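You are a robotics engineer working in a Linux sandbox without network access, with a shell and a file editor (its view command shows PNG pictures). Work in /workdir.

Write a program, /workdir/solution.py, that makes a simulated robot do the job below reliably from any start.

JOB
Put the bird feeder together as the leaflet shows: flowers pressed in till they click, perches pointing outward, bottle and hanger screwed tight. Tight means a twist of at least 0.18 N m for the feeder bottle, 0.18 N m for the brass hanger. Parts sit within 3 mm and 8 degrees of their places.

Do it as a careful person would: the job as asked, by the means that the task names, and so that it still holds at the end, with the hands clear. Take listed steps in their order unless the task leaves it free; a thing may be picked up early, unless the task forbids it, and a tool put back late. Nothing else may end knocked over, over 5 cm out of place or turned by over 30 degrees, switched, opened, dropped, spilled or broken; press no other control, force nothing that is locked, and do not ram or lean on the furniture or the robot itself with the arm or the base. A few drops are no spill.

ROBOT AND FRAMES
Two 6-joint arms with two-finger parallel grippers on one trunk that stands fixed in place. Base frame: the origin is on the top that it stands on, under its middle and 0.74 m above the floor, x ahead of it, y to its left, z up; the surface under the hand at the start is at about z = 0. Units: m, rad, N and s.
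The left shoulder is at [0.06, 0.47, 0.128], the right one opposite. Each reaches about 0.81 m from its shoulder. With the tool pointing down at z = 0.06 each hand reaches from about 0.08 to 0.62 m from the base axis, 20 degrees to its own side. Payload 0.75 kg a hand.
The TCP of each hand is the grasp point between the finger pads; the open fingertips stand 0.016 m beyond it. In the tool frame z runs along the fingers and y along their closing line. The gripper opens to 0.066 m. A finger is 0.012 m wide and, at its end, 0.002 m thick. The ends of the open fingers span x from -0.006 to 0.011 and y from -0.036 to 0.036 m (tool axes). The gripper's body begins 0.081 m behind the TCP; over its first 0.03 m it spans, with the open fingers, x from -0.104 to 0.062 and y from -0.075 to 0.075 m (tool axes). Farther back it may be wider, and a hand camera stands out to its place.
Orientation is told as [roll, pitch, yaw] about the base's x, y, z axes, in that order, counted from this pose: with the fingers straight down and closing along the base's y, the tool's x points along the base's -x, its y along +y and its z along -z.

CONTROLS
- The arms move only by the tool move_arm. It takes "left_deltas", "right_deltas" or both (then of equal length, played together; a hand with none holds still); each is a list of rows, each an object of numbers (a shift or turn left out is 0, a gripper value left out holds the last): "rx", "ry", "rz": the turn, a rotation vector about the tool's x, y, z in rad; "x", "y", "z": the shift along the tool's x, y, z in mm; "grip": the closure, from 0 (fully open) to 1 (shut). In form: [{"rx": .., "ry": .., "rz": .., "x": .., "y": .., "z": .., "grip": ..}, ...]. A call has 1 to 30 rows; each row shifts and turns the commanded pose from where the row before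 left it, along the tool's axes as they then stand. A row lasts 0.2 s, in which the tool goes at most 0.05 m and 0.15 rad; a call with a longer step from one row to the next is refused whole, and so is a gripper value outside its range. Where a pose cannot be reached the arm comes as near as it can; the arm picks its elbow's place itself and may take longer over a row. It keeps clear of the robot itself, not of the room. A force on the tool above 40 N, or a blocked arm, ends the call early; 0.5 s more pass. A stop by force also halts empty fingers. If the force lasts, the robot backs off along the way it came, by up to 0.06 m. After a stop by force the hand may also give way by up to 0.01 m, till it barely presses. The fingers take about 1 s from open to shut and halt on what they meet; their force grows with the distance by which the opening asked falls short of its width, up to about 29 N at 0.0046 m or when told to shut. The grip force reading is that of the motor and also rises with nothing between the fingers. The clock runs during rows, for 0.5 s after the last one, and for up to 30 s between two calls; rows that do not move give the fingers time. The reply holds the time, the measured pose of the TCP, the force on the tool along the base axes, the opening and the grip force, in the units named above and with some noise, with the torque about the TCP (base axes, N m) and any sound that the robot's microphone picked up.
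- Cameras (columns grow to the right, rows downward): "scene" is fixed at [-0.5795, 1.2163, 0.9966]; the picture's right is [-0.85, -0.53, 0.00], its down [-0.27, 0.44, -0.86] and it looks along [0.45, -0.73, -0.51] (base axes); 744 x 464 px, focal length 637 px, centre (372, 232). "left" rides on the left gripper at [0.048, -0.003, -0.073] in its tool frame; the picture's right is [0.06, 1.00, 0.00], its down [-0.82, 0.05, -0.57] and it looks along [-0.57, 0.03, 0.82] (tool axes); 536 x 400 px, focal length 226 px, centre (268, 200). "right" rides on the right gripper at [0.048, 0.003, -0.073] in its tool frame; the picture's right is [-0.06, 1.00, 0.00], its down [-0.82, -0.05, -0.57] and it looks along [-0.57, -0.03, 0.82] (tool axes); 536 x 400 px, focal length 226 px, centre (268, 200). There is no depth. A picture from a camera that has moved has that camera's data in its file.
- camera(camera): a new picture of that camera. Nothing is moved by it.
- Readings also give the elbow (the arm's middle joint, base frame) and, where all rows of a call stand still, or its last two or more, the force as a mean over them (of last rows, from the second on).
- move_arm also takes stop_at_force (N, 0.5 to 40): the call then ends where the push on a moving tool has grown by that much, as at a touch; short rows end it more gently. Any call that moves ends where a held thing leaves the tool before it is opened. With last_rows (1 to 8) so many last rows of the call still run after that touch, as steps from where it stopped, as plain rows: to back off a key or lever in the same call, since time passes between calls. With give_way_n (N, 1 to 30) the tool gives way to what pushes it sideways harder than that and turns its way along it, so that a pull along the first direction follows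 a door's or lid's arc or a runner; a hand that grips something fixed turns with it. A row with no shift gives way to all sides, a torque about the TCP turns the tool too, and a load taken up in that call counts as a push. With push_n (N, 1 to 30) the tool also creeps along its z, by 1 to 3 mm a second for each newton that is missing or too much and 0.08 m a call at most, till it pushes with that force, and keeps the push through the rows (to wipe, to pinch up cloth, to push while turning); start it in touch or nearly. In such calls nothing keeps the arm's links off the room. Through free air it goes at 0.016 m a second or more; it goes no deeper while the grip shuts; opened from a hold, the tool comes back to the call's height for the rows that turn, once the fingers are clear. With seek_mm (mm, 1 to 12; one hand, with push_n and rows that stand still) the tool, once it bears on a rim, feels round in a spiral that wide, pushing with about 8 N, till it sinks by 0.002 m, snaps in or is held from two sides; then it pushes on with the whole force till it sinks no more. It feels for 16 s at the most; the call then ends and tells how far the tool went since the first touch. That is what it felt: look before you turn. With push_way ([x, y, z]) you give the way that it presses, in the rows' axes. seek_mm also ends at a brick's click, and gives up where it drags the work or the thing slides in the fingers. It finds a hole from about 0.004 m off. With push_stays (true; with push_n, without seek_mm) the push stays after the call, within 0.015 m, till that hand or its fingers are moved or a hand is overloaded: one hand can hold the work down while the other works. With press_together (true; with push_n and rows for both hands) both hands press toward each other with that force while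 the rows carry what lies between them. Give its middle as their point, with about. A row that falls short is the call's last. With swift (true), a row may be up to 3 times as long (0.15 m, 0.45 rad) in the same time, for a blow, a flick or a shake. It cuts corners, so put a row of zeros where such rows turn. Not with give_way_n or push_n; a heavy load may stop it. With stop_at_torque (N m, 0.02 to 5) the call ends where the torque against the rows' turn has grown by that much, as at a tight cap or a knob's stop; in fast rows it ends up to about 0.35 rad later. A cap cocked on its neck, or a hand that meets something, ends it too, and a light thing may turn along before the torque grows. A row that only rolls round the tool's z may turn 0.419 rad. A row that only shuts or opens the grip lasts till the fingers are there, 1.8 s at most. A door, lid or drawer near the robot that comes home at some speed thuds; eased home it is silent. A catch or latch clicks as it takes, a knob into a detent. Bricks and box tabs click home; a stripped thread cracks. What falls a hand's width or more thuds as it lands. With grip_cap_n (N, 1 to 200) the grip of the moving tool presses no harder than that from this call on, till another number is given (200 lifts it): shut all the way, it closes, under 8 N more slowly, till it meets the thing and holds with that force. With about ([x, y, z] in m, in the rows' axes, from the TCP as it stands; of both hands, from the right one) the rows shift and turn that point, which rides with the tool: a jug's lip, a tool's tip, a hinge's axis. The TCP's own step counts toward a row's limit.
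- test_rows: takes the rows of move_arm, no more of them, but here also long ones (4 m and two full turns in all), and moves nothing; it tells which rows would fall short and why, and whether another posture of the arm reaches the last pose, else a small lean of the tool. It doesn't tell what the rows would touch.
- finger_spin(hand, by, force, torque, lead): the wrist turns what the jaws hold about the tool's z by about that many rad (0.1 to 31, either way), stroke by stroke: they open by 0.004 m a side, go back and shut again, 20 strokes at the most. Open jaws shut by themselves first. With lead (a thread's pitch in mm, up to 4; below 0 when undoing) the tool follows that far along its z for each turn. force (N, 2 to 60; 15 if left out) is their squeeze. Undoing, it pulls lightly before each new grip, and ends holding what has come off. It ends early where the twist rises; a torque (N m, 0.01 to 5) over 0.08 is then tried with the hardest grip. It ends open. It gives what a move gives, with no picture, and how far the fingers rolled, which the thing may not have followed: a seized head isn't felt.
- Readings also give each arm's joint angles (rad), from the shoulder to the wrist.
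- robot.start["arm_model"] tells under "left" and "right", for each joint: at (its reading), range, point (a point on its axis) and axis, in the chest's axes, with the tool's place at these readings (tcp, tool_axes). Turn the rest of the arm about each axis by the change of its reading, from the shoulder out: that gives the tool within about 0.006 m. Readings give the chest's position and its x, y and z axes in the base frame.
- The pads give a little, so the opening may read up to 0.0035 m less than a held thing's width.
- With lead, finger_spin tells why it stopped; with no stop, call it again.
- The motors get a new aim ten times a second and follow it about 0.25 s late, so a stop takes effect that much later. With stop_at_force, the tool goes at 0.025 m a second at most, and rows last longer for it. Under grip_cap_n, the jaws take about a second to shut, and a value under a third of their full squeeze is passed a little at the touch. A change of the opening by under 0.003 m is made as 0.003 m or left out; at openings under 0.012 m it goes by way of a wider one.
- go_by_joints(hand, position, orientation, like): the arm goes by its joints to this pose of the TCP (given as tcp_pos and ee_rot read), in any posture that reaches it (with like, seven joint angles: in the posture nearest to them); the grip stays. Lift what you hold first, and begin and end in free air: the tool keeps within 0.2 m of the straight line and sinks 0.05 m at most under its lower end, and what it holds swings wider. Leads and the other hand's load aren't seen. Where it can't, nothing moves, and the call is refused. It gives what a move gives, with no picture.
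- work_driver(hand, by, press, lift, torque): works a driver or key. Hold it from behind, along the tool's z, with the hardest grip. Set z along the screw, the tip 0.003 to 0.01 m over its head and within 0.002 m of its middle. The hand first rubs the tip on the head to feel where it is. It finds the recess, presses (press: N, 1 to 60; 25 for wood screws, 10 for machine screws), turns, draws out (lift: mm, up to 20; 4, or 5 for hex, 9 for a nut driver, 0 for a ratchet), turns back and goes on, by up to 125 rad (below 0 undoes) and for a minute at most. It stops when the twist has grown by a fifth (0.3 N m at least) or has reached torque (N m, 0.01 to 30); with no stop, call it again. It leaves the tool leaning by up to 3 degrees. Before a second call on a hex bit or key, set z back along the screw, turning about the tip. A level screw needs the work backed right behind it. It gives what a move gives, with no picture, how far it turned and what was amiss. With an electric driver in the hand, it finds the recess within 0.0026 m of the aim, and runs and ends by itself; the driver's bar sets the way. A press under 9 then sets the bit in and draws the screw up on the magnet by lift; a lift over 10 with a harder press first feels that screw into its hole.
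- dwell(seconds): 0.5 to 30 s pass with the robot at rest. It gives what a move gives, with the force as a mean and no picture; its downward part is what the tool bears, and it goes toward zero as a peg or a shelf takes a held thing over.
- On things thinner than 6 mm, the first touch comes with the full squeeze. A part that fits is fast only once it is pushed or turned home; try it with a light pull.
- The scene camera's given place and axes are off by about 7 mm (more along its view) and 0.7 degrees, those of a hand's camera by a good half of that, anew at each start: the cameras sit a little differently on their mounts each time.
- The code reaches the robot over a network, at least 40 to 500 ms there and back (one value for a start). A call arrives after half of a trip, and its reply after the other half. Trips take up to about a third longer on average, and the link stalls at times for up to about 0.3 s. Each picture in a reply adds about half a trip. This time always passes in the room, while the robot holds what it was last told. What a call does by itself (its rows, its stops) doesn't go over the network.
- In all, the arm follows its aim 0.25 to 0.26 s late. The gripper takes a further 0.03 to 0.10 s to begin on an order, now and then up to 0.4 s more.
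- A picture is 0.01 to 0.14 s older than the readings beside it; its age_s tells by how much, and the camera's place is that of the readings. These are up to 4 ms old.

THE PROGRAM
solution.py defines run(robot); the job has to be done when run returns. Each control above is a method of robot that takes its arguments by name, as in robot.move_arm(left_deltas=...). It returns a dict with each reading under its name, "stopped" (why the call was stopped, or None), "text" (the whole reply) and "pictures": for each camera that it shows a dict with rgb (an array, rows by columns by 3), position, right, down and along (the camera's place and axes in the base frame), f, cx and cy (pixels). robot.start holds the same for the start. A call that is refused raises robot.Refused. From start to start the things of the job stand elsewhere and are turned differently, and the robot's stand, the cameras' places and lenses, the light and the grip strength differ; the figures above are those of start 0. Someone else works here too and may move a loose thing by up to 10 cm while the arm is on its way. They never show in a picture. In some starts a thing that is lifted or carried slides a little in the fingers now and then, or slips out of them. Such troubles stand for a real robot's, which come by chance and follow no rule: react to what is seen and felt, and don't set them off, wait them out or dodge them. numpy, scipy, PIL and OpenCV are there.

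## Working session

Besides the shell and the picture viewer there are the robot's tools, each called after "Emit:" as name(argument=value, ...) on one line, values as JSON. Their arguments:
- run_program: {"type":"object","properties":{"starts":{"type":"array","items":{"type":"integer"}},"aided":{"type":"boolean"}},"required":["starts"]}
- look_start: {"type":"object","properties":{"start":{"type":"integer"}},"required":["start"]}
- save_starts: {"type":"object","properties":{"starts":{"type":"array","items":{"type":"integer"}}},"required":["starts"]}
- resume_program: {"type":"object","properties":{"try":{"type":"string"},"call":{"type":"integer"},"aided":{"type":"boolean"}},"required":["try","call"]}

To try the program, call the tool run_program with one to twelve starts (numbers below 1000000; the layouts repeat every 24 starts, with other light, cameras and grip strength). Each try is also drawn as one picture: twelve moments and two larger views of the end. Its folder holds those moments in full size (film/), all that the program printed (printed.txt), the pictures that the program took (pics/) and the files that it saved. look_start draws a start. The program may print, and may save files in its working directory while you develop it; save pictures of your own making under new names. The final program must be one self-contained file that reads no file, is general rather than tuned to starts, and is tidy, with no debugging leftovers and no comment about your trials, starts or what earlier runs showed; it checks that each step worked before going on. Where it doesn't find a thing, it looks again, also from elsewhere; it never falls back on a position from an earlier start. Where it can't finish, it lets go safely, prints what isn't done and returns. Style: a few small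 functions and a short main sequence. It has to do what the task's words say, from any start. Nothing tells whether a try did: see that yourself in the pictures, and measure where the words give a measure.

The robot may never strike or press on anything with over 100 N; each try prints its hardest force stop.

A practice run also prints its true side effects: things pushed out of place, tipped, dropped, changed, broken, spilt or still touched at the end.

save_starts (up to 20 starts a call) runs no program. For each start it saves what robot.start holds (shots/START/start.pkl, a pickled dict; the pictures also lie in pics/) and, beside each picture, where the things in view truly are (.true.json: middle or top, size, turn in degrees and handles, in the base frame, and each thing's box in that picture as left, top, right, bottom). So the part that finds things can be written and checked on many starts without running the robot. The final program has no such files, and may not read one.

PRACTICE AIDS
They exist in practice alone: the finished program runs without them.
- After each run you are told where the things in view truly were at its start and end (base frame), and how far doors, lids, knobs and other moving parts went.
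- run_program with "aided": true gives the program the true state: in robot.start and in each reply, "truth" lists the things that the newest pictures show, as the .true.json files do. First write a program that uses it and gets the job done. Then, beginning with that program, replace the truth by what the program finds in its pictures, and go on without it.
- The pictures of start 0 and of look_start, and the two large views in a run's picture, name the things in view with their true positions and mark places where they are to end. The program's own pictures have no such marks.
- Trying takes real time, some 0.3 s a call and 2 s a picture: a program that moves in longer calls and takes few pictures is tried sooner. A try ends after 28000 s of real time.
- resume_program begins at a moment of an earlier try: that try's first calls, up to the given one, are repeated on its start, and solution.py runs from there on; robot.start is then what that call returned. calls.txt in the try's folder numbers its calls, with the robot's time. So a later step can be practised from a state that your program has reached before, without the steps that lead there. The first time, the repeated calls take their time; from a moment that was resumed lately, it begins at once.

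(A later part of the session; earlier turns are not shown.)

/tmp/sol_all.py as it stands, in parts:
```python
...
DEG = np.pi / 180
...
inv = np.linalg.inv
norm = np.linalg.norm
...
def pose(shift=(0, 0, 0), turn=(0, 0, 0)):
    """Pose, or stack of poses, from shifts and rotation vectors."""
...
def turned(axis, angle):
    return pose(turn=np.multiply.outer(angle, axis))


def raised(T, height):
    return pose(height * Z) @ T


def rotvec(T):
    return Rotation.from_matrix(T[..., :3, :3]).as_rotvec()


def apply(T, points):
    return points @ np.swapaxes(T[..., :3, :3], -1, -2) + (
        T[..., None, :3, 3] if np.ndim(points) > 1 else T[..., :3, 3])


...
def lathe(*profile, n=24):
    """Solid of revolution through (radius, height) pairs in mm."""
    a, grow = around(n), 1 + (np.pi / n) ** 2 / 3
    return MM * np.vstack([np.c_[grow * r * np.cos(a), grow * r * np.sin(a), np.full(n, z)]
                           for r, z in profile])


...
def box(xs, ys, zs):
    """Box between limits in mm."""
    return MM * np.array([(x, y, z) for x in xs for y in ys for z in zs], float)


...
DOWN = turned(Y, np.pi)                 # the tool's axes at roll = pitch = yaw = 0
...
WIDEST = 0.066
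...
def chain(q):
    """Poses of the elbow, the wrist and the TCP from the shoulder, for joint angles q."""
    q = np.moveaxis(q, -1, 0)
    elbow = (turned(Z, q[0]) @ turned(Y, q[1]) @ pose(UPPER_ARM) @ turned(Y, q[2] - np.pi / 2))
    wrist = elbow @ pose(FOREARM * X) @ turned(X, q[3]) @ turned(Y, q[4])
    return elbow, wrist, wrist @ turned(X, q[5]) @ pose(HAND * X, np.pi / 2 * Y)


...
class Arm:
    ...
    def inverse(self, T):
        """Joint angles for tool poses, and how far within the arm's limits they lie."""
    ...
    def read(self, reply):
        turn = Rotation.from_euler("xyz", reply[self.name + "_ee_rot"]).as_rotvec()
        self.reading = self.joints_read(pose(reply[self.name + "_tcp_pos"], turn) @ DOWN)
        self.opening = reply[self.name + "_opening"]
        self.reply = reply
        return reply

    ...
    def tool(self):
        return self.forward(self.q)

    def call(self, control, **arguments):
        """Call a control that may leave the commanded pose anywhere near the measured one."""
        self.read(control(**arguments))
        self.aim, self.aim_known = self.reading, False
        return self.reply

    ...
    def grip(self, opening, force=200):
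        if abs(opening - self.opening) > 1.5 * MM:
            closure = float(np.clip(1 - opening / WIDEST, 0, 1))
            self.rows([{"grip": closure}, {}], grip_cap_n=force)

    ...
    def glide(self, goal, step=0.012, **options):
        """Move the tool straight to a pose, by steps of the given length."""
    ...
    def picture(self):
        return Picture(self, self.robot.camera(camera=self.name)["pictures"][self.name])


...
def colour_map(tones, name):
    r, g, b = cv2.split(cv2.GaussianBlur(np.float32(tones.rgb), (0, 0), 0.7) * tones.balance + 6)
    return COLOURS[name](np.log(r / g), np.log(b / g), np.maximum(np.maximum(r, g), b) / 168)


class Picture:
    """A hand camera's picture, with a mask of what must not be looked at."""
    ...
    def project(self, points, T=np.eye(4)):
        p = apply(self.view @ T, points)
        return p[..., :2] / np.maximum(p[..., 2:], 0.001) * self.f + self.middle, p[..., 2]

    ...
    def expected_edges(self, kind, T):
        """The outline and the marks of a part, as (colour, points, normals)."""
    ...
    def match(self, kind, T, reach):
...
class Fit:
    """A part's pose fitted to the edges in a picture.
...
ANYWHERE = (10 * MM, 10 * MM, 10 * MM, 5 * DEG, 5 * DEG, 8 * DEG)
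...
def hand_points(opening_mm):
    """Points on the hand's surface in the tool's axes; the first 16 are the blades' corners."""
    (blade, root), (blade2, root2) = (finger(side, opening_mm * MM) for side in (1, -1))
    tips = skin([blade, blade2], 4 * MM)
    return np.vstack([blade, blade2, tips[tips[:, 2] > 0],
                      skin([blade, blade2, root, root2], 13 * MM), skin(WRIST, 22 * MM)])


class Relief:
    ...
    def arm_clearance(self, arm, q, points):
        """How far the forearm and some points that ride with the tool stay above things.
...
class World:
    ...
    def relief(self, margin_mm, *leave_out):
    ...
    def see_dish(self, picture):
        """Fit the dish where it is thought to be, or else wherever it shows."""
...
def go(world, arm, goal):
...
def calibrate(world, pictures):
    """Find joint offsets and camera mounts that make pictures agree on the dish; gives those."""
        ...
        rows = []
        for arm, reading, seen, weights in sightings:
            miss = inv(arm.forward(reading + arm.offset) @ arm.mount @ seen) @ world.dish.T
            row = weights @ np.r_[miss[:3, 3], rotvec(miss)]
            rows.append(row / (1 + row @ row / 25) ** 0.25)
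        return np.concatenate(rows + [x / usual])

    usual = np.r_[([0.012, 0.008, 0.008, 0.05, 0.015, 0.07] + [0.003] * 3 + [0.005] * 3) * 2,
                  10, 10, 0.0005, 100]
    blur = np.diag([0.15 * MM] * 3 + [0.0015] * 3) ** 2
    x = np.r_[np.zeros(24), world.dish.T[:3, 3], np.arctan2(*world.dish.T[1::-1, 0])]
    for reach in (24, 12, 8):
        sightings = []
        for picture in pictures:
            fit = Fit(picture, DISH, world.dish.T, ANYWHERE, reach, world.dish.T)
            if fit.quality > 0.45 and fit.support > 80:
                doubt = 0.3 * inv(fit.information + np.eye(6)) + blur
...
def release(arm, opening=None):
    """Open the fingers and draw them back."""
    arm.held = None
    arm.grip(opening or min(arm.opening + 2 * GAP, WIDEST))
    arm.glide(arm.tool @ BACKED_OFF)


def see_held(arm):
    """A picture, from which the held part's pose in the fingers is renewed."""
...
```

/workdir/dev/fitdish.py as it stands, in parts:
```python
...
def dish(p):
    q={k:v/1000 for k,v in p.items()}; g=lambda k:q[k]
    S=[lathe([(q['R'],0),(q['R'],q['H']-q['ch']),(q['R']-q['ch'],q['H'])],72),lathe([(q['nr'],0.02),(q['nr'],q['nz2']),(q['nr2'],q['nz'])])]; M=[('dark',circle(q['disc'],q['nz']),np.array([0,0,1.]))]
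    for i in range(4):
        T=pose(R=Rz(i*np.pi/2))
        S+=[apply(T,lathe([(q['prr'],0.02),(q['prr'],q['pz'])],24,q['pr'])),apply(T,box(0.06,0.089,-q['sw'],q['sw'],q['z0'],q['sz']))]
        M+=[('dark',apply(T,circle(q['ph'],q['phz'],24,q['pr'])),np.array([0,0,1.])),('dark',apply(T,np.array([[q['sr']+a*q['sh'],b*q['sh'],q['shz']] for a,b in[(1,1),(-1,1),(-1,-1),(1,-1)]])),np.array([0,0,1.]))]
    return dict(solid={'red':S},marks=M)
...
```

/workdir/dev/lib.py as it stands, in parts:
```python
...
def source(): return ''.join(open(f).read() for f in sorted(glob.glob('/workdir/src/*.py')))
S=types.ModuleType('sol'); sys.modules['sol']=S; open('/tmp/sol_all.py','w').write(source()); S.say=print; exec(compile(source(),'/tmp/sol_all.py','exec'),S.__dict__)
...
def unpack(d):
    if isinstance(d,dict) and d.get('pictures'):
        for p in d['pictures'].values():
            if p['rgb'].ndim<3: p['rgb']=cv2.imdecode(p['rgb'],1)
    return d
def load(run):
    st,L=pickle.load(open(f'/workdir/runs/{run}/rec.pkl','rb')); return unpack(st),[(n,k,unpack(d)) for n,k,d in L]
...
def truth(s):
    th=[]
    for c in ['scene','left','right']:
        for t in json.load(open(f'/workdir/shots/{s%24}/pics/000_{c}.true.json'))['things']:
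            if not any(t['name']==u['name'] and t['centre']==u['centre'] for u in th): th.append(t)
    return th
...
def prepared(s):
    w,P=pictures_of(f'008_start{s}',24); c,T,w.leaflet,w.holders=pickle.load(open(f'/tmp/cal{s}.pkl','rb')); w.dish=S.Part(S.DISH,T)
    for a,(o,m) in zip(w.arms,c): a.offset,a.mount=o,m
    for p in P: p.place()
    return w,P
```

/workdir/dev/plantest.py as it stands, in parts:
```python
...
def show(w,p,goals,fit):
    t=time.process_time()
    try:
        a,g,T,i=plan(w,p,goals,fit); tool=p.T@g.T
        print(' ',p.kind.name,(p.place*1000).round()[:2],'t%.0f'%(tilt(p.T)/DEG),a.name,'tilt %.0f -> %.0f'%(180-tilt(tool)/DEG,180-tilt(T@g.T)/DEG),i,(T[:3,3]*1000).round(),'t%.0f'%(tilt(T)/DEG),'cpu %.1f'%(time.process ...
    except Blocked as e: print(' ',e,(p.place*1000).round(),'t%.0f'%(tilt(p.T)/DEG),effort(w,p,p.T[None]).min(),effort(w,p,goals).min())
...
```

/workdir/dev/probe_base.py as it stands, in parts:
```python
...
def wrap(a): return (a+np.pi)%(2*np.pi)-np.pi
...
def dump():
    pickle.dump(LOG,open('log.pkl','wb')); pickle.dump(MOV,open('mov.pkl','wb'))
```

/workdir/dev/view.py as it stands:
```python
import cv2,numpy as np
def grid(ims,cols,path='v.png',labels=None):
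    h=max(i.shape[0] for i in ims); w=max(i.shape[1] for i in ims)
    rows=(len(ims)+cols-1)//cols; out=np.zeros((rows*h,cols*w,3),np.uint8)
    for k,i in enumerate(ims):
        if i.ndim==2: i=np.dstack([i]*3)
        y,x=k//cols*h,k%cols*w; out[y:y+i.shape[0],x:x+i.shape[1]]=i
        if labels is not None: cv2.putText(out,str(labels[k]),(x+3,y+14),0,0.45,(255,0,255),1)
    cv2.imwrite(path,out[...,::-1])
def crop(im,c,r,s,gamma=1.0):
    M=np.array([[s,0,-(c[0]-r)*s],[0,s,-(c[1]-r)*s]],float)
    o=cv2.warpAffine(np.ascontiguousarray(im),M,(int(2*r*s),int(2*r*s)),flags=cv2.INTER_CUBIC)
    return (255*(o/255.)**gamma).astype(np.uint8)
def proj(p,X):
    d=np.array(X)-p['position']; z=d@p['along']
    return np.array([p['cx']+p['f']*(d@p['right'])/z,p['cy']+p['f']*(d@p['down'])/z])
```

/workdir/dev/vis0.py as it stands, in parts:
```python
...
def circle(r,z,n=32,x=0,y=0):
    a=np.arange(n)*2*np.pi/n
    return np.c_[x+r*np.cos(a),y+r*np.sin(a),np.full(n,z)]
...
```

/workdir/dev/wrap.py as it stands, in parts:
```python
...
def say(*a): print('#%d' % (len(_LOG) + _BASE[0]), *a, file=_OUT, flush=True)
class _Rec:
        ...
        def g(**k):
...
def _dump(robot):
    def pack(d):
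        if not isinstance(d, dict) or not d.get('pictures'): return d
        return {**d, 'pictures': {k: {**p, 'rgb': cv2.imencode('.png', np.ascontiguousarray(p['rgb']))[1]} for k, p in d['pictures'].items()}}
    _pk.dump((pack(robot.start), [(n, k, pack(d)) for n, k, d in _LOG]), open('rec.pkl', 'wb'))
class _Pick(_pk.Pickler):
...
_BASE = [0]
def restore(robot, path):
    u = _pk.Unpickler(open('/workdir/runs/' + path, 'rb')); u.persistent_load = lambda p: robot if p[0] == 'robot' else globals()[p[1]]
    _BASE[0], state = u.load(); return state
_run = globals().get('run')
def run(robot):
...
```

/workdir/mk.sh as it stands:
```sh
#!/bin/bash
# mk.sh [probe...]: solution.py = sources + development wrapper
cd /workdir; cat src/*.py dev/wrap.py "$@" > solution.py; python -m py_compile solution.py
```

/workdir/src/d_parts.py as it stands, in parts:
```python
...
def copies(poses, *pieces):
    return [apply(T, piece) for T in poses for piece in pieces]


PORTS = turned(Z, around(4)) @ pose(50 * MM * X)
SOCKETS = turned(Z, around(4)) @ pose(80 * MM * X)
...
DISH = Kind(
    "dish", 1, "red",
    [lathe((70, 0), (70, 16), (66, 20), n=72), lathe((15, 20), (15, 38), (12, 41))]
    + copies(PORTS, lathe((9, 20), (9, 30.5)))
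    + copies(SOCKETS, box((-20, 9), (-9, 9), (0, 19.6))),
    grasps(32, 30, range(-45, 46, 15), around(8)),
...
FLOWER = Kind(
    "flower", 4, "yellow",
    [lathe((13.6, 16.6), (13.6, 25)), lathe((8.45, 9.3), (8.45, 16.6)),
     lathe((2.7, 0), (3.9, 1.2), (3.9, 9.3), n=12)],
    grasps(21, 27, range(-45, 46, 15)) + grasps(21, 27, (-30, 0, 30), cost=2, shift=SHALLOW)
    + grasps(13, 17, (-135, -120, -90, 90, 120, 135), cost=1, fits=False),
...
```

View /workdir/runs/011_start0/film.png

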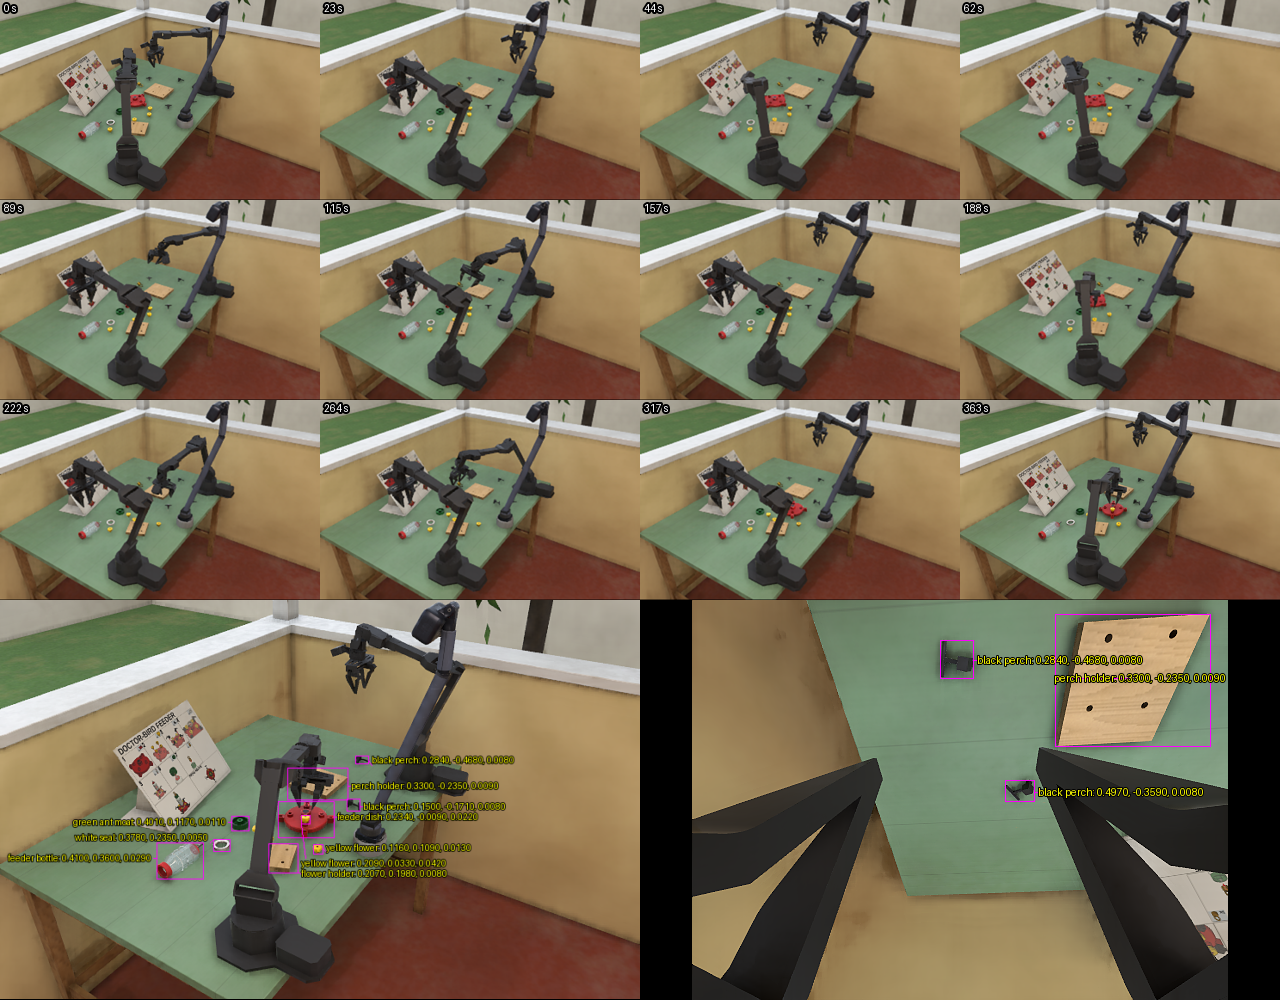

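```bash
cd /workdir; cat > dev/show.py <<'EOF'
# show.py run calls... [r=radius] [c=x,y]
from lib import *
a=[x for x in sys.argv[2:] if '=' not in x]; o=dict(x.split('=') for x in sys.argv[2:] if '=' in x)
r=int(o.get('r',0)); c=eval(o.get('c','(268,185)')); s=float(o.get('s',1 if not r else 250/r)); ims=[]
for n in a:
    f=glob.glob(f'/workdir/runs/{sys.argv[1]}/pics/{int(n):03d}_*.png')[0]; im=cv2.imread(f)[...,::-1]
    ims.append(crop(im,c,r,s,.8) if r else cv2.resize(im,None,fx=s,fy=s))
grid(ims,int(o.get('n',3)),'/workdir/v.png',a)
EOF
ls runs/011_start0/pics | tail -8; python dev/show.py 011_start0 145 158 161 r=100
```

```text
169_left.json
169_left.png
176_left.json
176_left.png
190_left.json
190_left.png
193_left.json
193_left.pngTraceback (most recent call last):
  File "/workdir/dev/show.py", line 6, in <module>
    f=glob.glob(f'/workdir/runs/{sys.argv[1]}/pics/{int(n):03d}_*.png')[0]; im=cv2.imread(f)[...,::-1]
      ~~~~~~~~~~~~~~~~~~~~~~~~~~~~~~~~~~~~~~~~~~~~~~~~~~~~~~~~~~~~~~~~~^^^
IndexError: list index out of range
```

View /workdir/v.png

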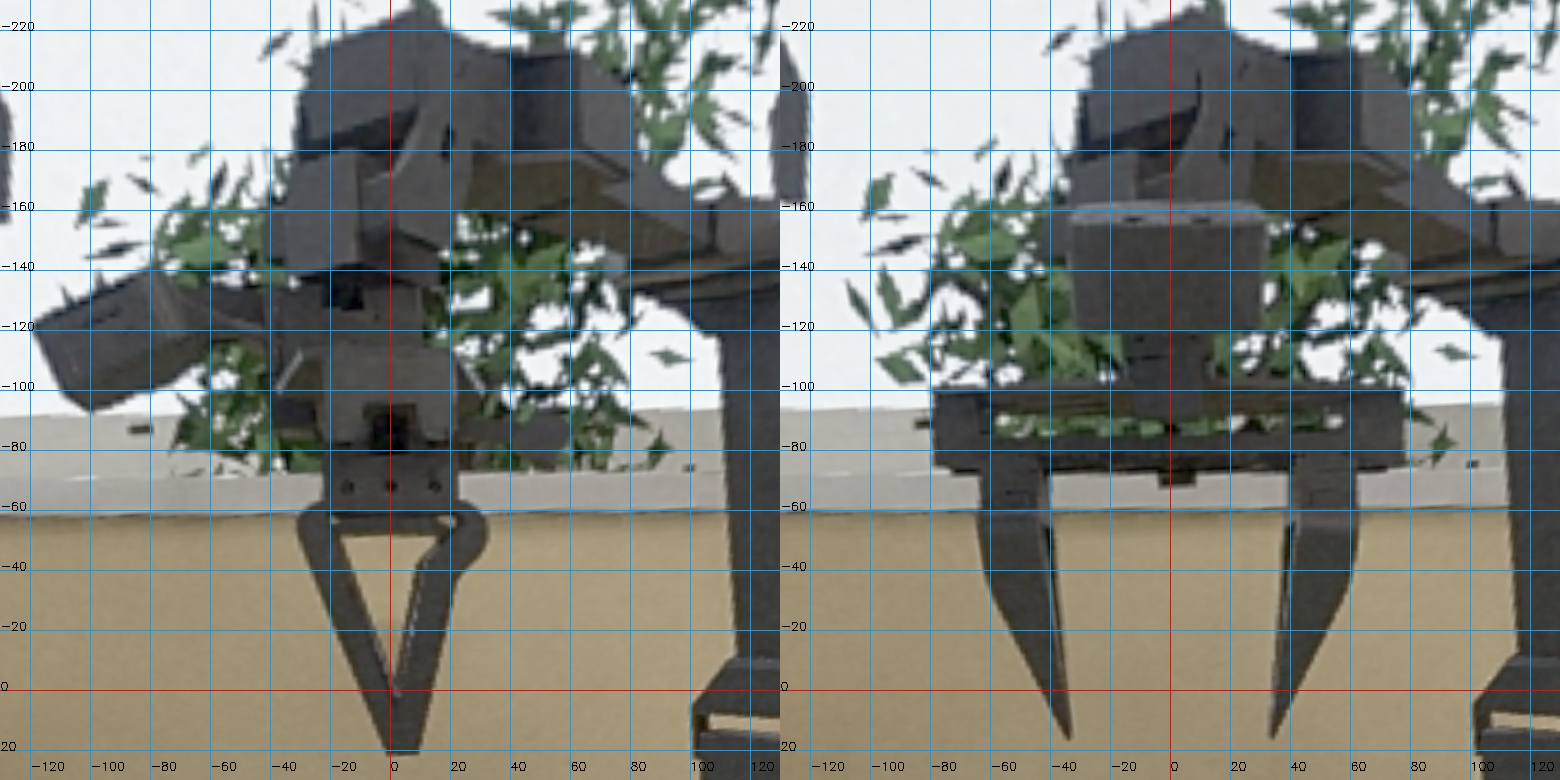

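```bash
cd /workdir; tail -3 runs/011_start0/calls.txt; python - <<'EOF'
p='/workdir/dev/wrap.py'; s=open(p).read()
s=s.replace("_run = globals()",'''_FITS = []
_pi, _fi = Picture.__init__, Fit.__init__
def _pinit(s, *a): _pi(s, *a); s.number = len(_LOG) + _BASE[0]
def _finit(s, picture, kind, *a, **k):
    _fi(s, picture, kind, *a, **k)
    if s.quality > .3: _FITS.append((picture.number, kind.name, np.float32(picture.view @ s.T), s.quality, s.support))
Picture.__init__, Fit.__init__ = _pinit, _finit
_run = globals()''')
s=s.replace("open('rec.pkl', 'wb'))","open('rec.pkl', 'wb')); _pk.dump((_BASE[0], _FITS), open('fits.pkl', 'wb'))")
open(p,'w').write(s)
EOF
cat > dev/show.py <<'EOF'
# show.py run calls... [r=radius] [c=x,y] [s=scale] [n=cols] [f=0]
from lib import *; from sol import *
a=[int(x) for x in sys.argv[2:] if '=' not in x]; o=dict(x.split('=') for x in sys.argv[2:] if '=' in x)
r=int(o.get('r',0)); c=eval(o.get('c','(268,185)')); s=float(o.get('s',1 if not r else 250/r)); ims=[]
run=os.path.basename(glob.glob(f'/workdir/runs/{sys.argv[1]}*')[0])
st,L=pickle.load(open(f'/workdir/runs/{run}/rec.pkl','rb')); fp=f'/workdir/runs/{run}/fits.pkl'; base,F=pickle.load(open(fp,'rb')) if os.path.exists(fp) else (0,[])
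cams=[i+1+base for i,x in enumerate(L) if x[0]=='camera']; a=[max(k for k in cams if k<=n) for n in a]
for n in a:
    _,k,d=L[n-1-base]; D=unpack(d)['pictures'][k['camera']]; im=D['rgb']
    p=Picture.__new__(Picture); p.f=D['f']; p.middle=np.array([D['cx'],D['cy']])-.5; p.view=p.eye=np.eye(4); p.size=im.shape[:2]
    im=crop(im,c,r,s,.75) if r else cv2.resize(im,None,fx=s,fy=s); off=np.array(c)-r if r else 0; done=[]
    for _,name,T,q,su in sorted([f for f in F if f[0]==n and o.get('f')!='0'],key=lambda f:-f[3]*f[4]):
        kind=getattr(S,name.upper()); ce=apply(T,kind.centre)
        if any(k2 is kind and norm(ce-c2)<kind.radius for k2,c2 in done): continue
        done.append((kind,ce))
        for col,P,N in p.expected_edges(kind,T.astype(float)):
            for u in (p.project(P,T)[0]-off)*s:
                if abs(u).max()<1e4: cv2.circle(im,(int(round(u[0])),int(round(u[1]))),1 if s>1.5 else 0,(0,255,255),-1)
    ims.append(im)
grid(ims,min(int(o.get('n',3)),len(ims)),'/workdir/v.png',a)
EOF
python dev/show.py 011 145 158 161 r=100
```

```text
159 360.8 s move_arm
160 362.8 s move_arm
161 362.9 s camera
```

View /workdir/v.png

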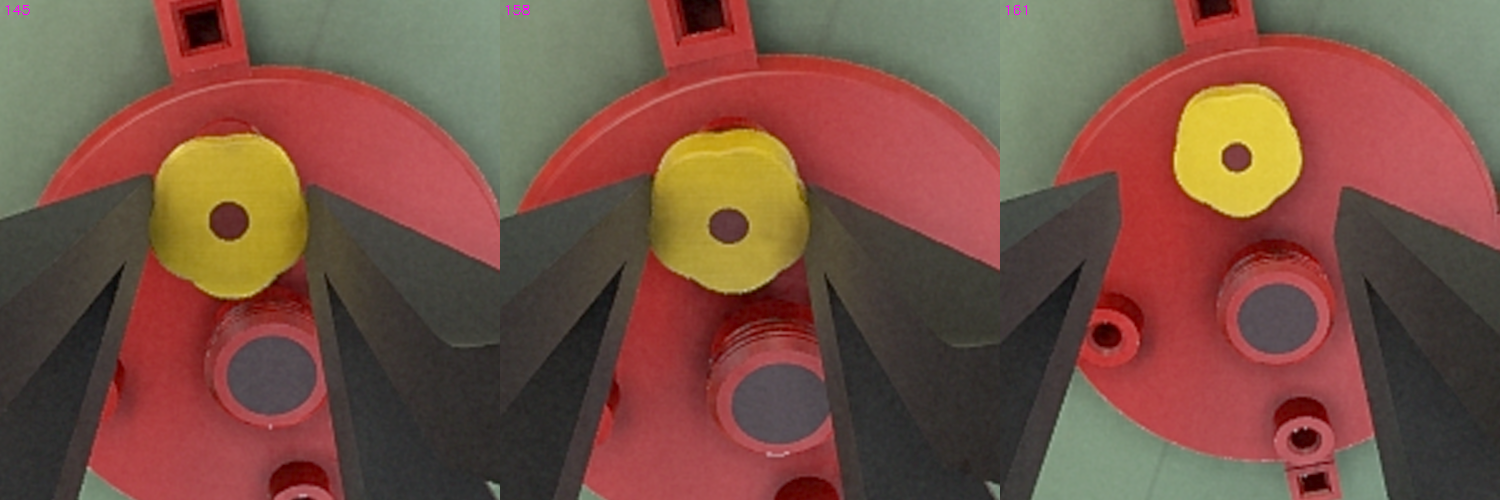

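```bash
cd /workdir; cat >> dev/wrap.py <<'EOF'
def side_view(w, arm, point, dist=0.10, off=0):
    d = point - arm.base[:3, 3]
    T = pose(point, (np.arctan2(d[1], d[0]) + off) * Z) @ turned(Y, -55 * DEG) @ DOWN @ pose(-dist * Z)
    go(w, arm, T); return arm.picture()
EOF
cat > dev/p4.py <<'EOF'

def probe(robot):
    w, arm, seat = restore(robot, '011_start0/ck_hover.pkl'); o = w.arms[1]
    side_view(w, o, (w.dish.T @ seat)[:3,3] + 0.015*Z, 0.13, 0.5)
    def rep(tag):
        p = o.picture(); f = w.see_dish(p); g = Fit(p, FLOWER, f.T @ inv(w.dish.T) @ arm.tool @ arm.held.T, ANYWHERE, 5); m = inv(f.T @ seat) @ g.T
        say(tag, 'arm', (inv(w.dish.T @ seat) @ arm.tool @ arm.held.T)[:3,3]*1000, 'side', m[:3,3]*1000, rotvec(m)/DEG, round(g.quality,2), arm.reply[arm.name+'_ft_force'])
    rep('hover')
    arm.glide(w.dish.T @ raised(seat, 0.008) @ inv(arm.held.T), 0.002); rep('8')
    way = (arm.tool[:3,:3].T @ -Z).tolist()
    arm.call(robot.move_arm, left_deltas=[{}]*5, push_n=25, seek_mm=4, push_way=way); rep('seek')
    see_held(arm)
    arm.call(robot.move_arm, left_deltas=[{}]*10, push_n=30, push_way=way); rep('push')
    see_held(arm)
    release(arm); arm.picture(); o.picture()
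EOF
./mk.sh dev/p4.py
```

```text
(no output)
```

Emit:
resume_program(try="011_start0", call=151, aided=true)

```text
start 0: the program ran to its end; ended at 360 s after 8 calls; force stops 3, the hardest at 47 N; side effects: feeder flower3 is still touched; picture: runs/012_start0/film.png
truly, at the start (base frame, m): feeder dish middle [0.391, -0.032, 0.022], turned 87.0 degrees; black perch middle [0.173, -0.101, 0.008], turned -60.0 degrees; black perch middle [0.284, -0.468, 0.008], turned -101.0 degrees; black perch middle [0.497, -0.359, 0.008], turned -51.0 degrees; white seal middle [0.378, 0.235, 0.005], turned -176.0 degrees; green ant moat middle [0.401, 0.117, 0.011], turned 24.0 degrees; yellow flower middle [0.218, 0.056, 0.013], turned 154.0 degrees; yellow flower middle [0.251, -0.002, 0.013], turned 140.0 degrees; yellow flower middle [0.324, 0.301, 0.013], turned 66.0 degrees; yellow flower middle [0.263, 0.15, 0.013], turned -31.0 degrees; feeder bottle middle [0.41, 0.36, 0.029], turned 89.0 degrees; brass hanger middle [0.494, -0.238, 0.009], turned -93.0 degrees; perch holder middle [0.33, -0.235, 0.009], turned -90.0 degrees; flower holder middle [0.207, 0.198, 0.008], turned -68.0 degrees; leaflet middle [0.698, 0.086, 0.133], turned -77.0 degrees
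truly, at the end (base frame, m): feeder dish middle [0.234, -0.008, 0.022], turned -59.0 degrees; black perch middle [0.15, -0.171, 0.008], turned -149.0 degrees; black perch middle [0.284, -0.468, 0.008], turned -101.0 degrees; white seal middle [0.378, 0.235, 0.005], turned -176.0 degrees; green ant moat middle [0.401, 0.117, 0.011], turned 24.0 degrees; yellow flower middle [0.116, 0.109, 0.013], turned 155.0 degrees; yellow flower middle [0.326, 0.127, 0.013], turned 6.0 degrees; yellow flower middle [0.21, 0.058, 0.034], turned 19.0 degrees; yellow flower middle [0.263, 0.15, 0.013], turned -31.0 degrees; feeder bottle middle [0.41, 0.36, 0.029], turned 89.0 degrees; brass hanger middle [0.494, -0.238, 0.009], turned -93.0 degrees; flower holder middle [0.207, 0.198, 0.008], turned -68.0 degrees; perch holder middle [0.33, -0.235, 0.009], turned -90.0 degrees
Traceback (most recent call last):
  File "solution.py", line 1335, in run
    try: globals().get('probe', _run)(r)
         ~~~~~~~~~~~~~~~~~~~~~~~~~~~~^^^
  File "solution.py", line 1346, in probe
    side_view(w, o, (w.dish.T @ seat)[:3,3] + 0.015*Z, 0.13, 0.5)
    ~~~~~~~~~^^^^^^^^^^^^^^^^^^^^^^^^^^^^^^^^^^^^^^^^^^^^^^^^^^^^
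  File "solution.py", line 1342, in side_view
    go(w, arm, T); return arm.picture()
    ~~^^^^^^^^^^^
  File "solution.py", line 909, in go
    raise Setback(f"the {arm.name} arm is blocked on its way")
<run_path>.Setback: the right arm is blocked on its way

calls 8 pics 0 t 360.0 cpu 0
```

```bash
cd /workdir; python - <<'EOF'
p='/workdir/dev/wrap.py'; s=open(p).read()
i=s.index("def side_view")
s=s[:i]+'''def side_view(w, arm, point, dist=0.10, lean=58):
    from scipy.spatial import cKDTree
    o = w.arms[arm is w.arms[0]]; e, wr, t = (o.base @ T for T in chain(o.q))
    tree = cKDTree(np.vstack([apply(t, hand_points(66)), np.linspace(e[:3,3], wr[:3,3], 20)])); d = point - arm.base[:3, 3]; c = []; rel = w.relief(10)
    for off in np.arange(-1.2, 1.21, .15):
        for dd in (dist, dist + .03, dist + .06):
            T = pose(point, (np.arctan2(d[1], d[0]) + off) * Z) @ turned(Y, -lean * DEG) @ DOWN @ pose(-dd * Z); far = T @ pose(-.1 * Z)
            gap = min(tree.query(apply(U, hand_points(66)))[0].min() for U in (T, far))
            if min(arm.inverse(T)[1], arm.inverse(far)[1]) > .05 and gap > .03 and rel.arm_clearance(arm, arm.inverse(T)[0], hand_points(66)) > .01: c.append((dd - min(gap, .06) * .5, T, far))
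    _, T, far = min(c, key=lambda x: x[0]); arm.grip(WIDEST); go(w, arm, far); arm.glide(T); return arm.picture()
'''
open(p,'w').write(s)
EOF
sed -i 's/, 0.13, 0.5)/, 0.10)/' dev/p4.py; ./mk.sh dev/p4.py
```

```text
(no output)
```

Emit:
resume_program(try="011_start0", call=151)

```text
start 0: the program ran to its end; ended at 373 s after 16 calls; force stops 0; side effects: none; picture: runs/013_start0/film.png
truly, at the start (base frame, m): feeder dish middle [0.391, -0.032, 0.022], turned 87.0 degrees; black perch middle [0.173, -0.101, 0.008], turned -60.0 degrees; black perch middle [0.284, -0.468, 0.008], turned -101.0 degrees; black perch middle [0.497, -0.359, 0.008], turned -51.0 degrees; white seal middle [0.378, 0.235, 0.005], turned -176.0 degrees; green ant moat middle [0.401, 0.117, 0.011], turned 24.0 degrees; yellow flower middle [0.218, 0.056, 0.013], turned 154.0 degrees; yellow flower middle [0.251, -0.002, 0.013], turned 140.0 degrees; yellow flower middle [0.324, 0.301, 0.013], turned 66.0 degrees; yellow flower middle [0.263, 0.15, 0.013], turned -31.0 degrees; feeder bottle middle [0.41, 0.36, 0.029], turned 89.0 degrees; brass hanger middle [0.494, -0.238, 0.009], turned -93.0 degrees; perch holder middle [0.33, -0.235, 0.009], turned -90.0 degrees; flower holder middle [0.207, 0.198, 0.008], turned -68.0 degrees; leaflet middle [0.698, 0.086, 0.133], turned -77.0 degrees
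truly, at the end (base frame, m): feeder dish middle [0.232, -0.008, 0.022], turned -61.0 degrees; black perch middle [0.15, -0.171, 0.008], turned -149.0 degrees; white seal middle [0.378, 0.235, 0.005], turned -176.0 degrees; green ant moat middle [0.401, 0.117, 0.011], turned 24.0 degrees; yellow flower middle [0.116, 0.109, 0.013], turned 155.0 degrees; yellow flower middle [0.326, 0.127, 0.013], turned 6.0 degrees; yellow flower middle [0.208, 0.034, 0.039], turned 25.0 degrees; yellow flower middle [0.263, 0.15, 0.013], turned -31.0 degrees; feeder bottle middle [0.41, 0.36, 0.029], turned 89.0 degrees; flower holder middle [0.207, 0.198, 0.008], turned -68.0 degrees; perch holder middle [0.33, -0.235, 0.009], turned -90.0 degrees
calls 16 pics 9 t 372.6 cpu 1
```

```bash
cd /workdir; cat runs/013_start0/out.txt
```

```text
#155 hover arm [-0.78 -0.36 13.42] side [ 0.55  1.32 11.63] [ 1.74 -0.06 -0.22] 0.47 [-3.3, 6.3, -3.1]
#157 8 arm [-0.78  0.35  9.26] side [-0.33  0.63  6.44] [ 1.23  0.05 -0.85] 0.41 [1.0, -4.3, 2.2]
#158    TEXT move_arm the left tool went since the first touch: [-0.0005, 0.0014, -0.0071]
#158    TEXT move_arm heard: snap
#158    TEXT move_arm stopped in row 5 (left hand): it sank and bears again, or is held from two sides; the commanded pose is now the measured one
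#158 STOP move_arm stopped in row 5 (left hand): it sank and bears again, or is held from two sides; the commanded pose is now the measured one
#159 seek arm [1.38 0.34 0.19] side [ 2.26 -2.85  1.19] [ 0.3   1.21 -1.12] 0.3 [2.6, -7.0, 4.9]
#160 held flower [ 0.9  -0.02 -2.62] [ 0.47 10.46  0.02] q 0.58 45 open 0.0263
#162 push arm [ 2.3   0.22 -2.19] side [ 0.41 -0.4   0.94] [-0.69  7.14 -0.78] 0.2 [-2.0, 10.0, 32.0]
#163 held flower [ 3.24 -0.05 -3.74] [0.39 5.62 0.06] q 0.55 45 open 0.0263
```

```bash
cd /workdir; python dev/show.py 013 155 157 159 162 167 r=45 c=268,125 f=0; cp v.png v1.png;  python dev/show.py 013 155 167 s=1.4
```

```text
(no output)
```

View /workdir/v1.png

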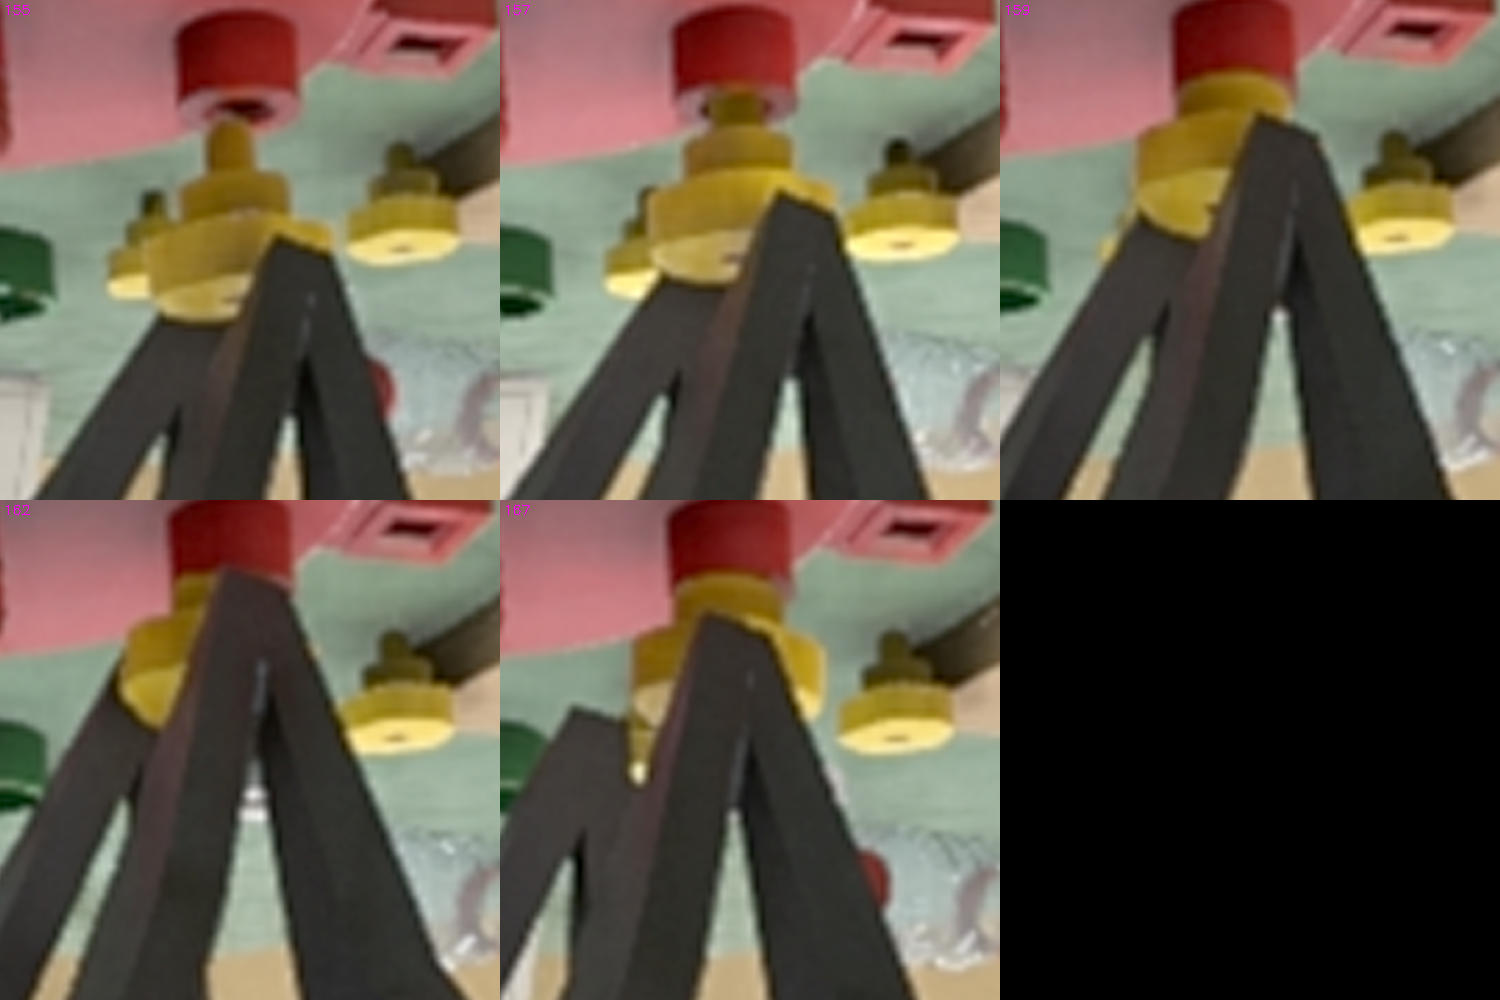

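View /workdir/v.png

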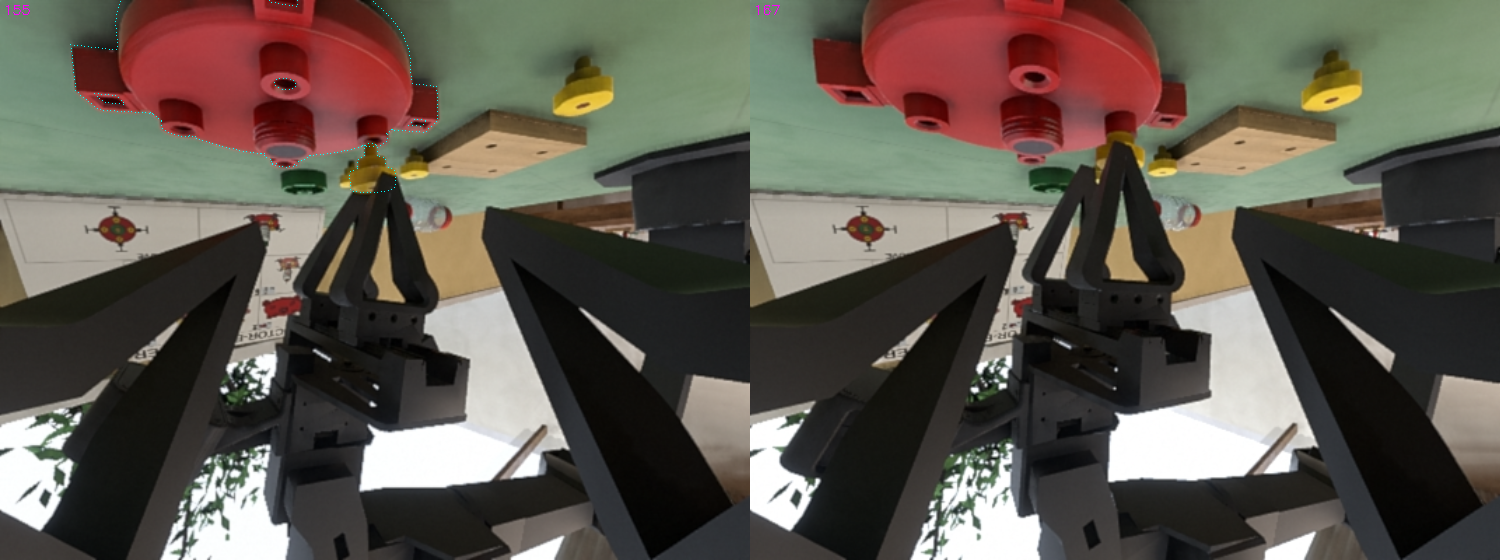

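```bash
cd /workdir; cat > /tmp/c2.py <<'EOF'
import sys; sys.path.insert(0,'/workdir/dev')
from lib import *; from sol import *
st,L=load('013_start0'); base,F=pickle.load(open('/workdir/runs/013_start0/fits.pkl','rb'))
n=155; D=L[n-1-base][2]['pictures']['right']; T=[f for f in F if f[0]==n and f[1]=='dish'][0][2].astype(float)
p=Picture.__new__(Picture); p.f=D['f']; p.middle=np.array([D['cx'],D['cy']])-.5; p.view=p.eye=np.eye(4)
s=5.5; im=cv2.resize((255*(D['rgb'][:160,40:330]/255.)**.6).astype(np.uint8),None,fx=s,fy=s,interpolation=cv2.INTER_CUBIC); im2=im.copy()
for piece in DISH.pieces+[m for _,m in DISH.marks]:
    for u in (p.project(piece,T)[0]+.5-(40,0))*s: cv2.circle(im2,(int(u[0]),int(u[1])),1,(0,255,255),-1)
grid([im2[::-1,::-1]],1); print(apply(inv(T),np.zeros(3)))
EOF
python /tmp/c2.py
```

```text
[0.185 0.006 0.1  ]
```

View /workdir/v.png

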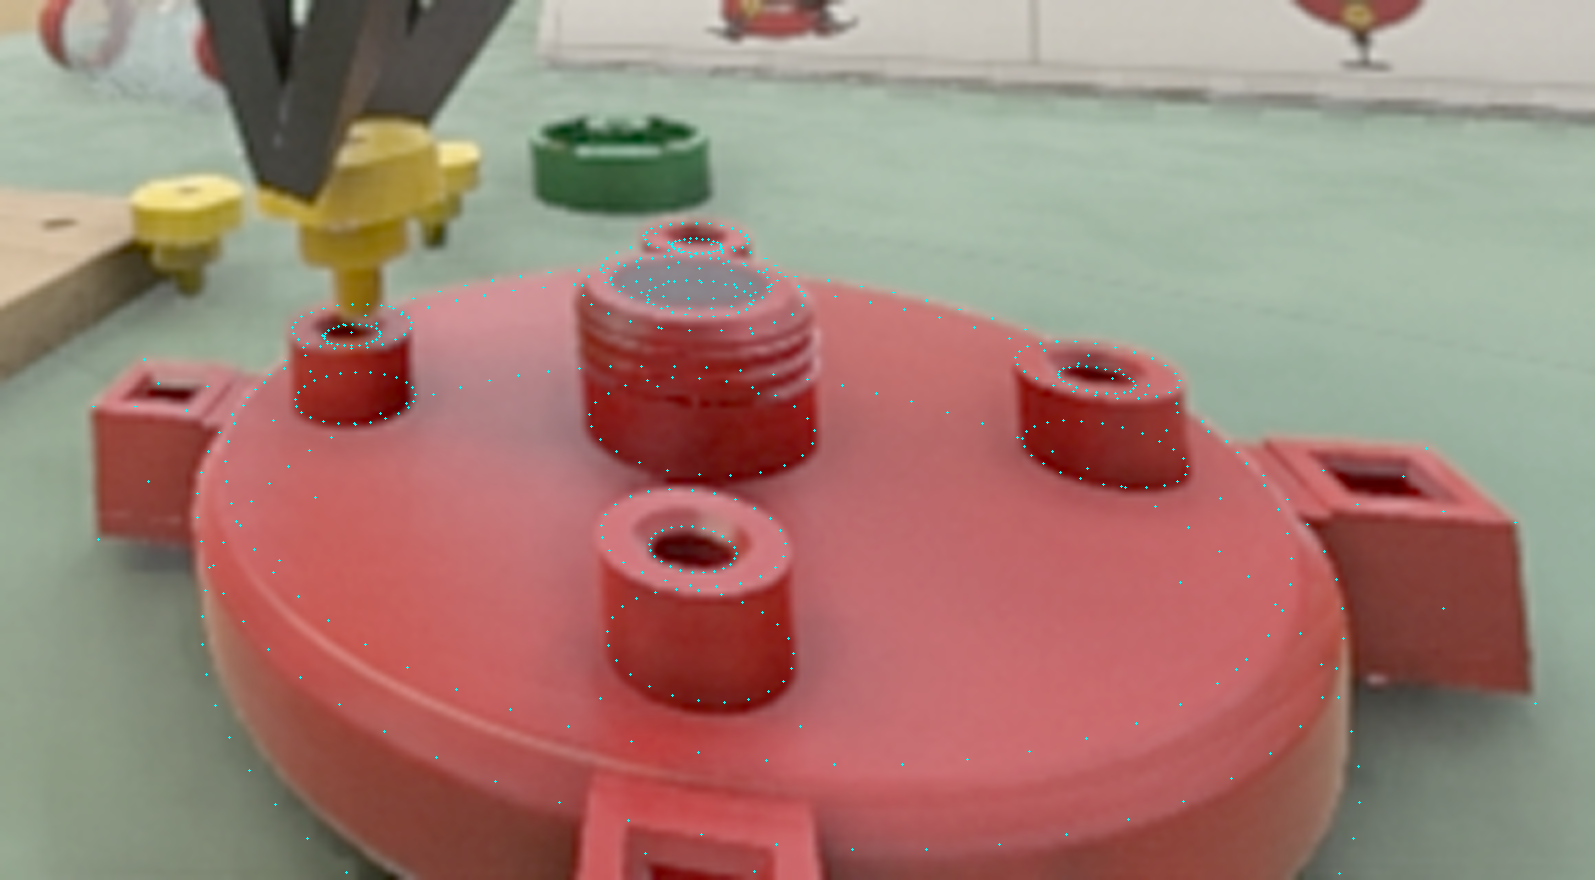

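```bash
cd /workdir; cat > dev/refit.py <<'EOF'
from lib import *; from sol import *
def make(p):
    k=copy.copy(DISH)
    k.pieces=[lathe((p['r0'],p['z0']),(p['R'],p['z1']),(p['R'],p['z2']),(p['r3'],p['z3']),n=72),lathe((15,20),(15,37),(13,39.5))]+copies(PORTS,lathe((9,20),(9,p['pz'])))+copies(SOCKETS,box((-20,p['lx']),(-p['ly'],p['ly']),(p['lz0'],p['lz1'])))
    k.marks=[('dark',m) for m in [lathe((p['nr'],p['nz']))]+copies(PORTS,lathe((4.22,29.1)))+copies(SOCKETS,box((-4.25,4.25),(-4.25,4.25),(p['sz'],)))]
    return k
pics=[]
for s in (0,9,15,20):
    w,P=prepared(s); pics+=[(p,Fit(p,DISH,w.dish.T,ANYWHERE,8).T) for p in P[10::2]]
st,L=load('013_start0'); base,F=pickle.load(open('/workdir/runs/013_start0/fits.pkl','rb'))
w,P=prepared(0); D=L[155-1-base][2]['pictures']['right']; p=Picture(w.arms[1],D); pics+=[(p,p.eye@[f for f in F if f[0]==155 and f[1]=='dish'][0][2].astype(float))]*3
import functools
S.colour_map=functools.lru_cache(200)(S.colour_map.__wrapped__)
for p,_ in pics: p.colour=functools.partial(S.colour_map,p.colour.args[0])
def score(par):
    k=make(par); t=0
    for p,T in pics:
        T=Fit(p,k,T,ANYWHERE,3).T; pts,N,E,c=p.match(k,T,5); e=((E-p.project(pts,T)[0])*N).sum(1); t+=(c*np.log1p((e/.4)**2)).sum()/c.sum()
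    return t/len(pics)
par=dict(r0=63,z0=-4.8,z1=8,R=70,z2=16,r3=66,z3=20,pz=30.5,lx=9,ly=9,lz0=0,lz1=19.6,nr=10.8,nz=39.3,sz=18)
print(score(dict(par,r0=70,z0=0))); best=score(par); print(best)
for step in (2,.7,.25):
    for k in par:
        if k in('z0','pz'): continue
        for d in (step,-step):
            moved=False
            while (v:=score({**par,k:par[k]+d}))<best-1e-4: best=v; par[k]+=d; moved=True
            if moved: break
    print(step,best,{k:round(v,2) for k,v in par.items()},flush=True)
EOF
cd dev; time python refit.py
```

```text
0.8675294002462127
0.6007295440901547
2 0.5467904393021776 {'r0': 65, 'z0': -4.8, 'z1': 6, 'R': 70, 'z2': 16, 'r3': 66, 'z3': 20, 'pz': 30.5, 'lx': 9, 'ly': 9, 'lz0': 0, 'lz1': 19.6, 'nr': 10.8, 'nz': 39.3, 'sz': 18}
0.7 0.5164458090415036 {'r0': 65, 'z0': -4.8, 'z1': 6, 'R': 70, 'z2': 15.3, 'r3': 66, 'z3': 20, 'pz': 30.5, 'lx': 9, 'ly': 9, 'lz0': 0.7, 'lz1': 19.6, 'nr': 10.8, 'nz': 39.3, 'sz': 18}
0.25 0.49661794522116465 {'r0': 65, 'z0': -4.8, 'z1': 6.5, 'R': 70, 'z2': 15.3, 'r3': 65.75, 'z3': 20, 'pz': 30.5, 'lx': 9, 'ly': 9, 'lz0': 0.7, 'lz1': 19.6, 'nr': 10.55, 'nz': 39.05, 'sz': 18}
real	1m5.045s
user	1m4.919s
sys	0m0.288s
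```

```bash
cd /workdir; cat > /tmp/c2.py <<'EOF'
import sys; sys.path.insert(0,'/workdir/dev')
from lib import *
exec(compile(source().replace("10, 10, 0.0005, 100]","10, 10, 0.05, 100]"),'x','exec'),S.__dict__)
from sol import *
for s in (0,3,5,9,11,12,13,15,20):
    w,P=prepared(s); calibrate(w,P); t=[t for t in truth(s) if 'dish' in t['name']][0]
    print(s,(w.dish.T[:3,3]-[*t['centre'][:2],0])*1000,[((inv(a.given_mount)@a.mount)[:3,3]*1000).round(1) for a in w.arms])
EOF
python /tmp/c2.py
```

```text
0 [-2.826  1.645  4.675] [array([ 3.7,  0.3, -1.6]), array([ 0.6, -0.2,  3.8])]
3 [-1.584  2.307  5.37 ] [array([ 2.5,  2.2, -2. ]), array([ 1.7,  9.1, -6. ])]
5 [5.827 5.704 2.481] [array([ 0.8,  2.1, -0.4]), array([-0.7, -1.6, -7. ])]
9 [-4.75   0.486  3.023] [array([-4. ,  0.1,  6.2]), array([1.4, 4.1, 1. ])]
11 [0.48  0.655 4.961] [array([ 4.8,  0.7, -0.5]), array([ 0.9, -0.2, -0.2])]
12 [0.122 0.514 4.951] [array([-2.2, -3.8, -7.3]), array([1.3, 1.5, 1.8])]
13 [4.338 2.983 5.184] [array([ 5.6, -0.2, -1.5]), array([-3.7,  4.7,  1.1])]
15 [-0.849 -1.078  5.201] [array([-1.3, -1. ,  0.7]), array([-1.9,  0.9, -7.4])]
20 [2.16  3.714 4.463] [array([-1.7, -0. , -6.6]), array([1.1, 1.4, 8.5])]
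```

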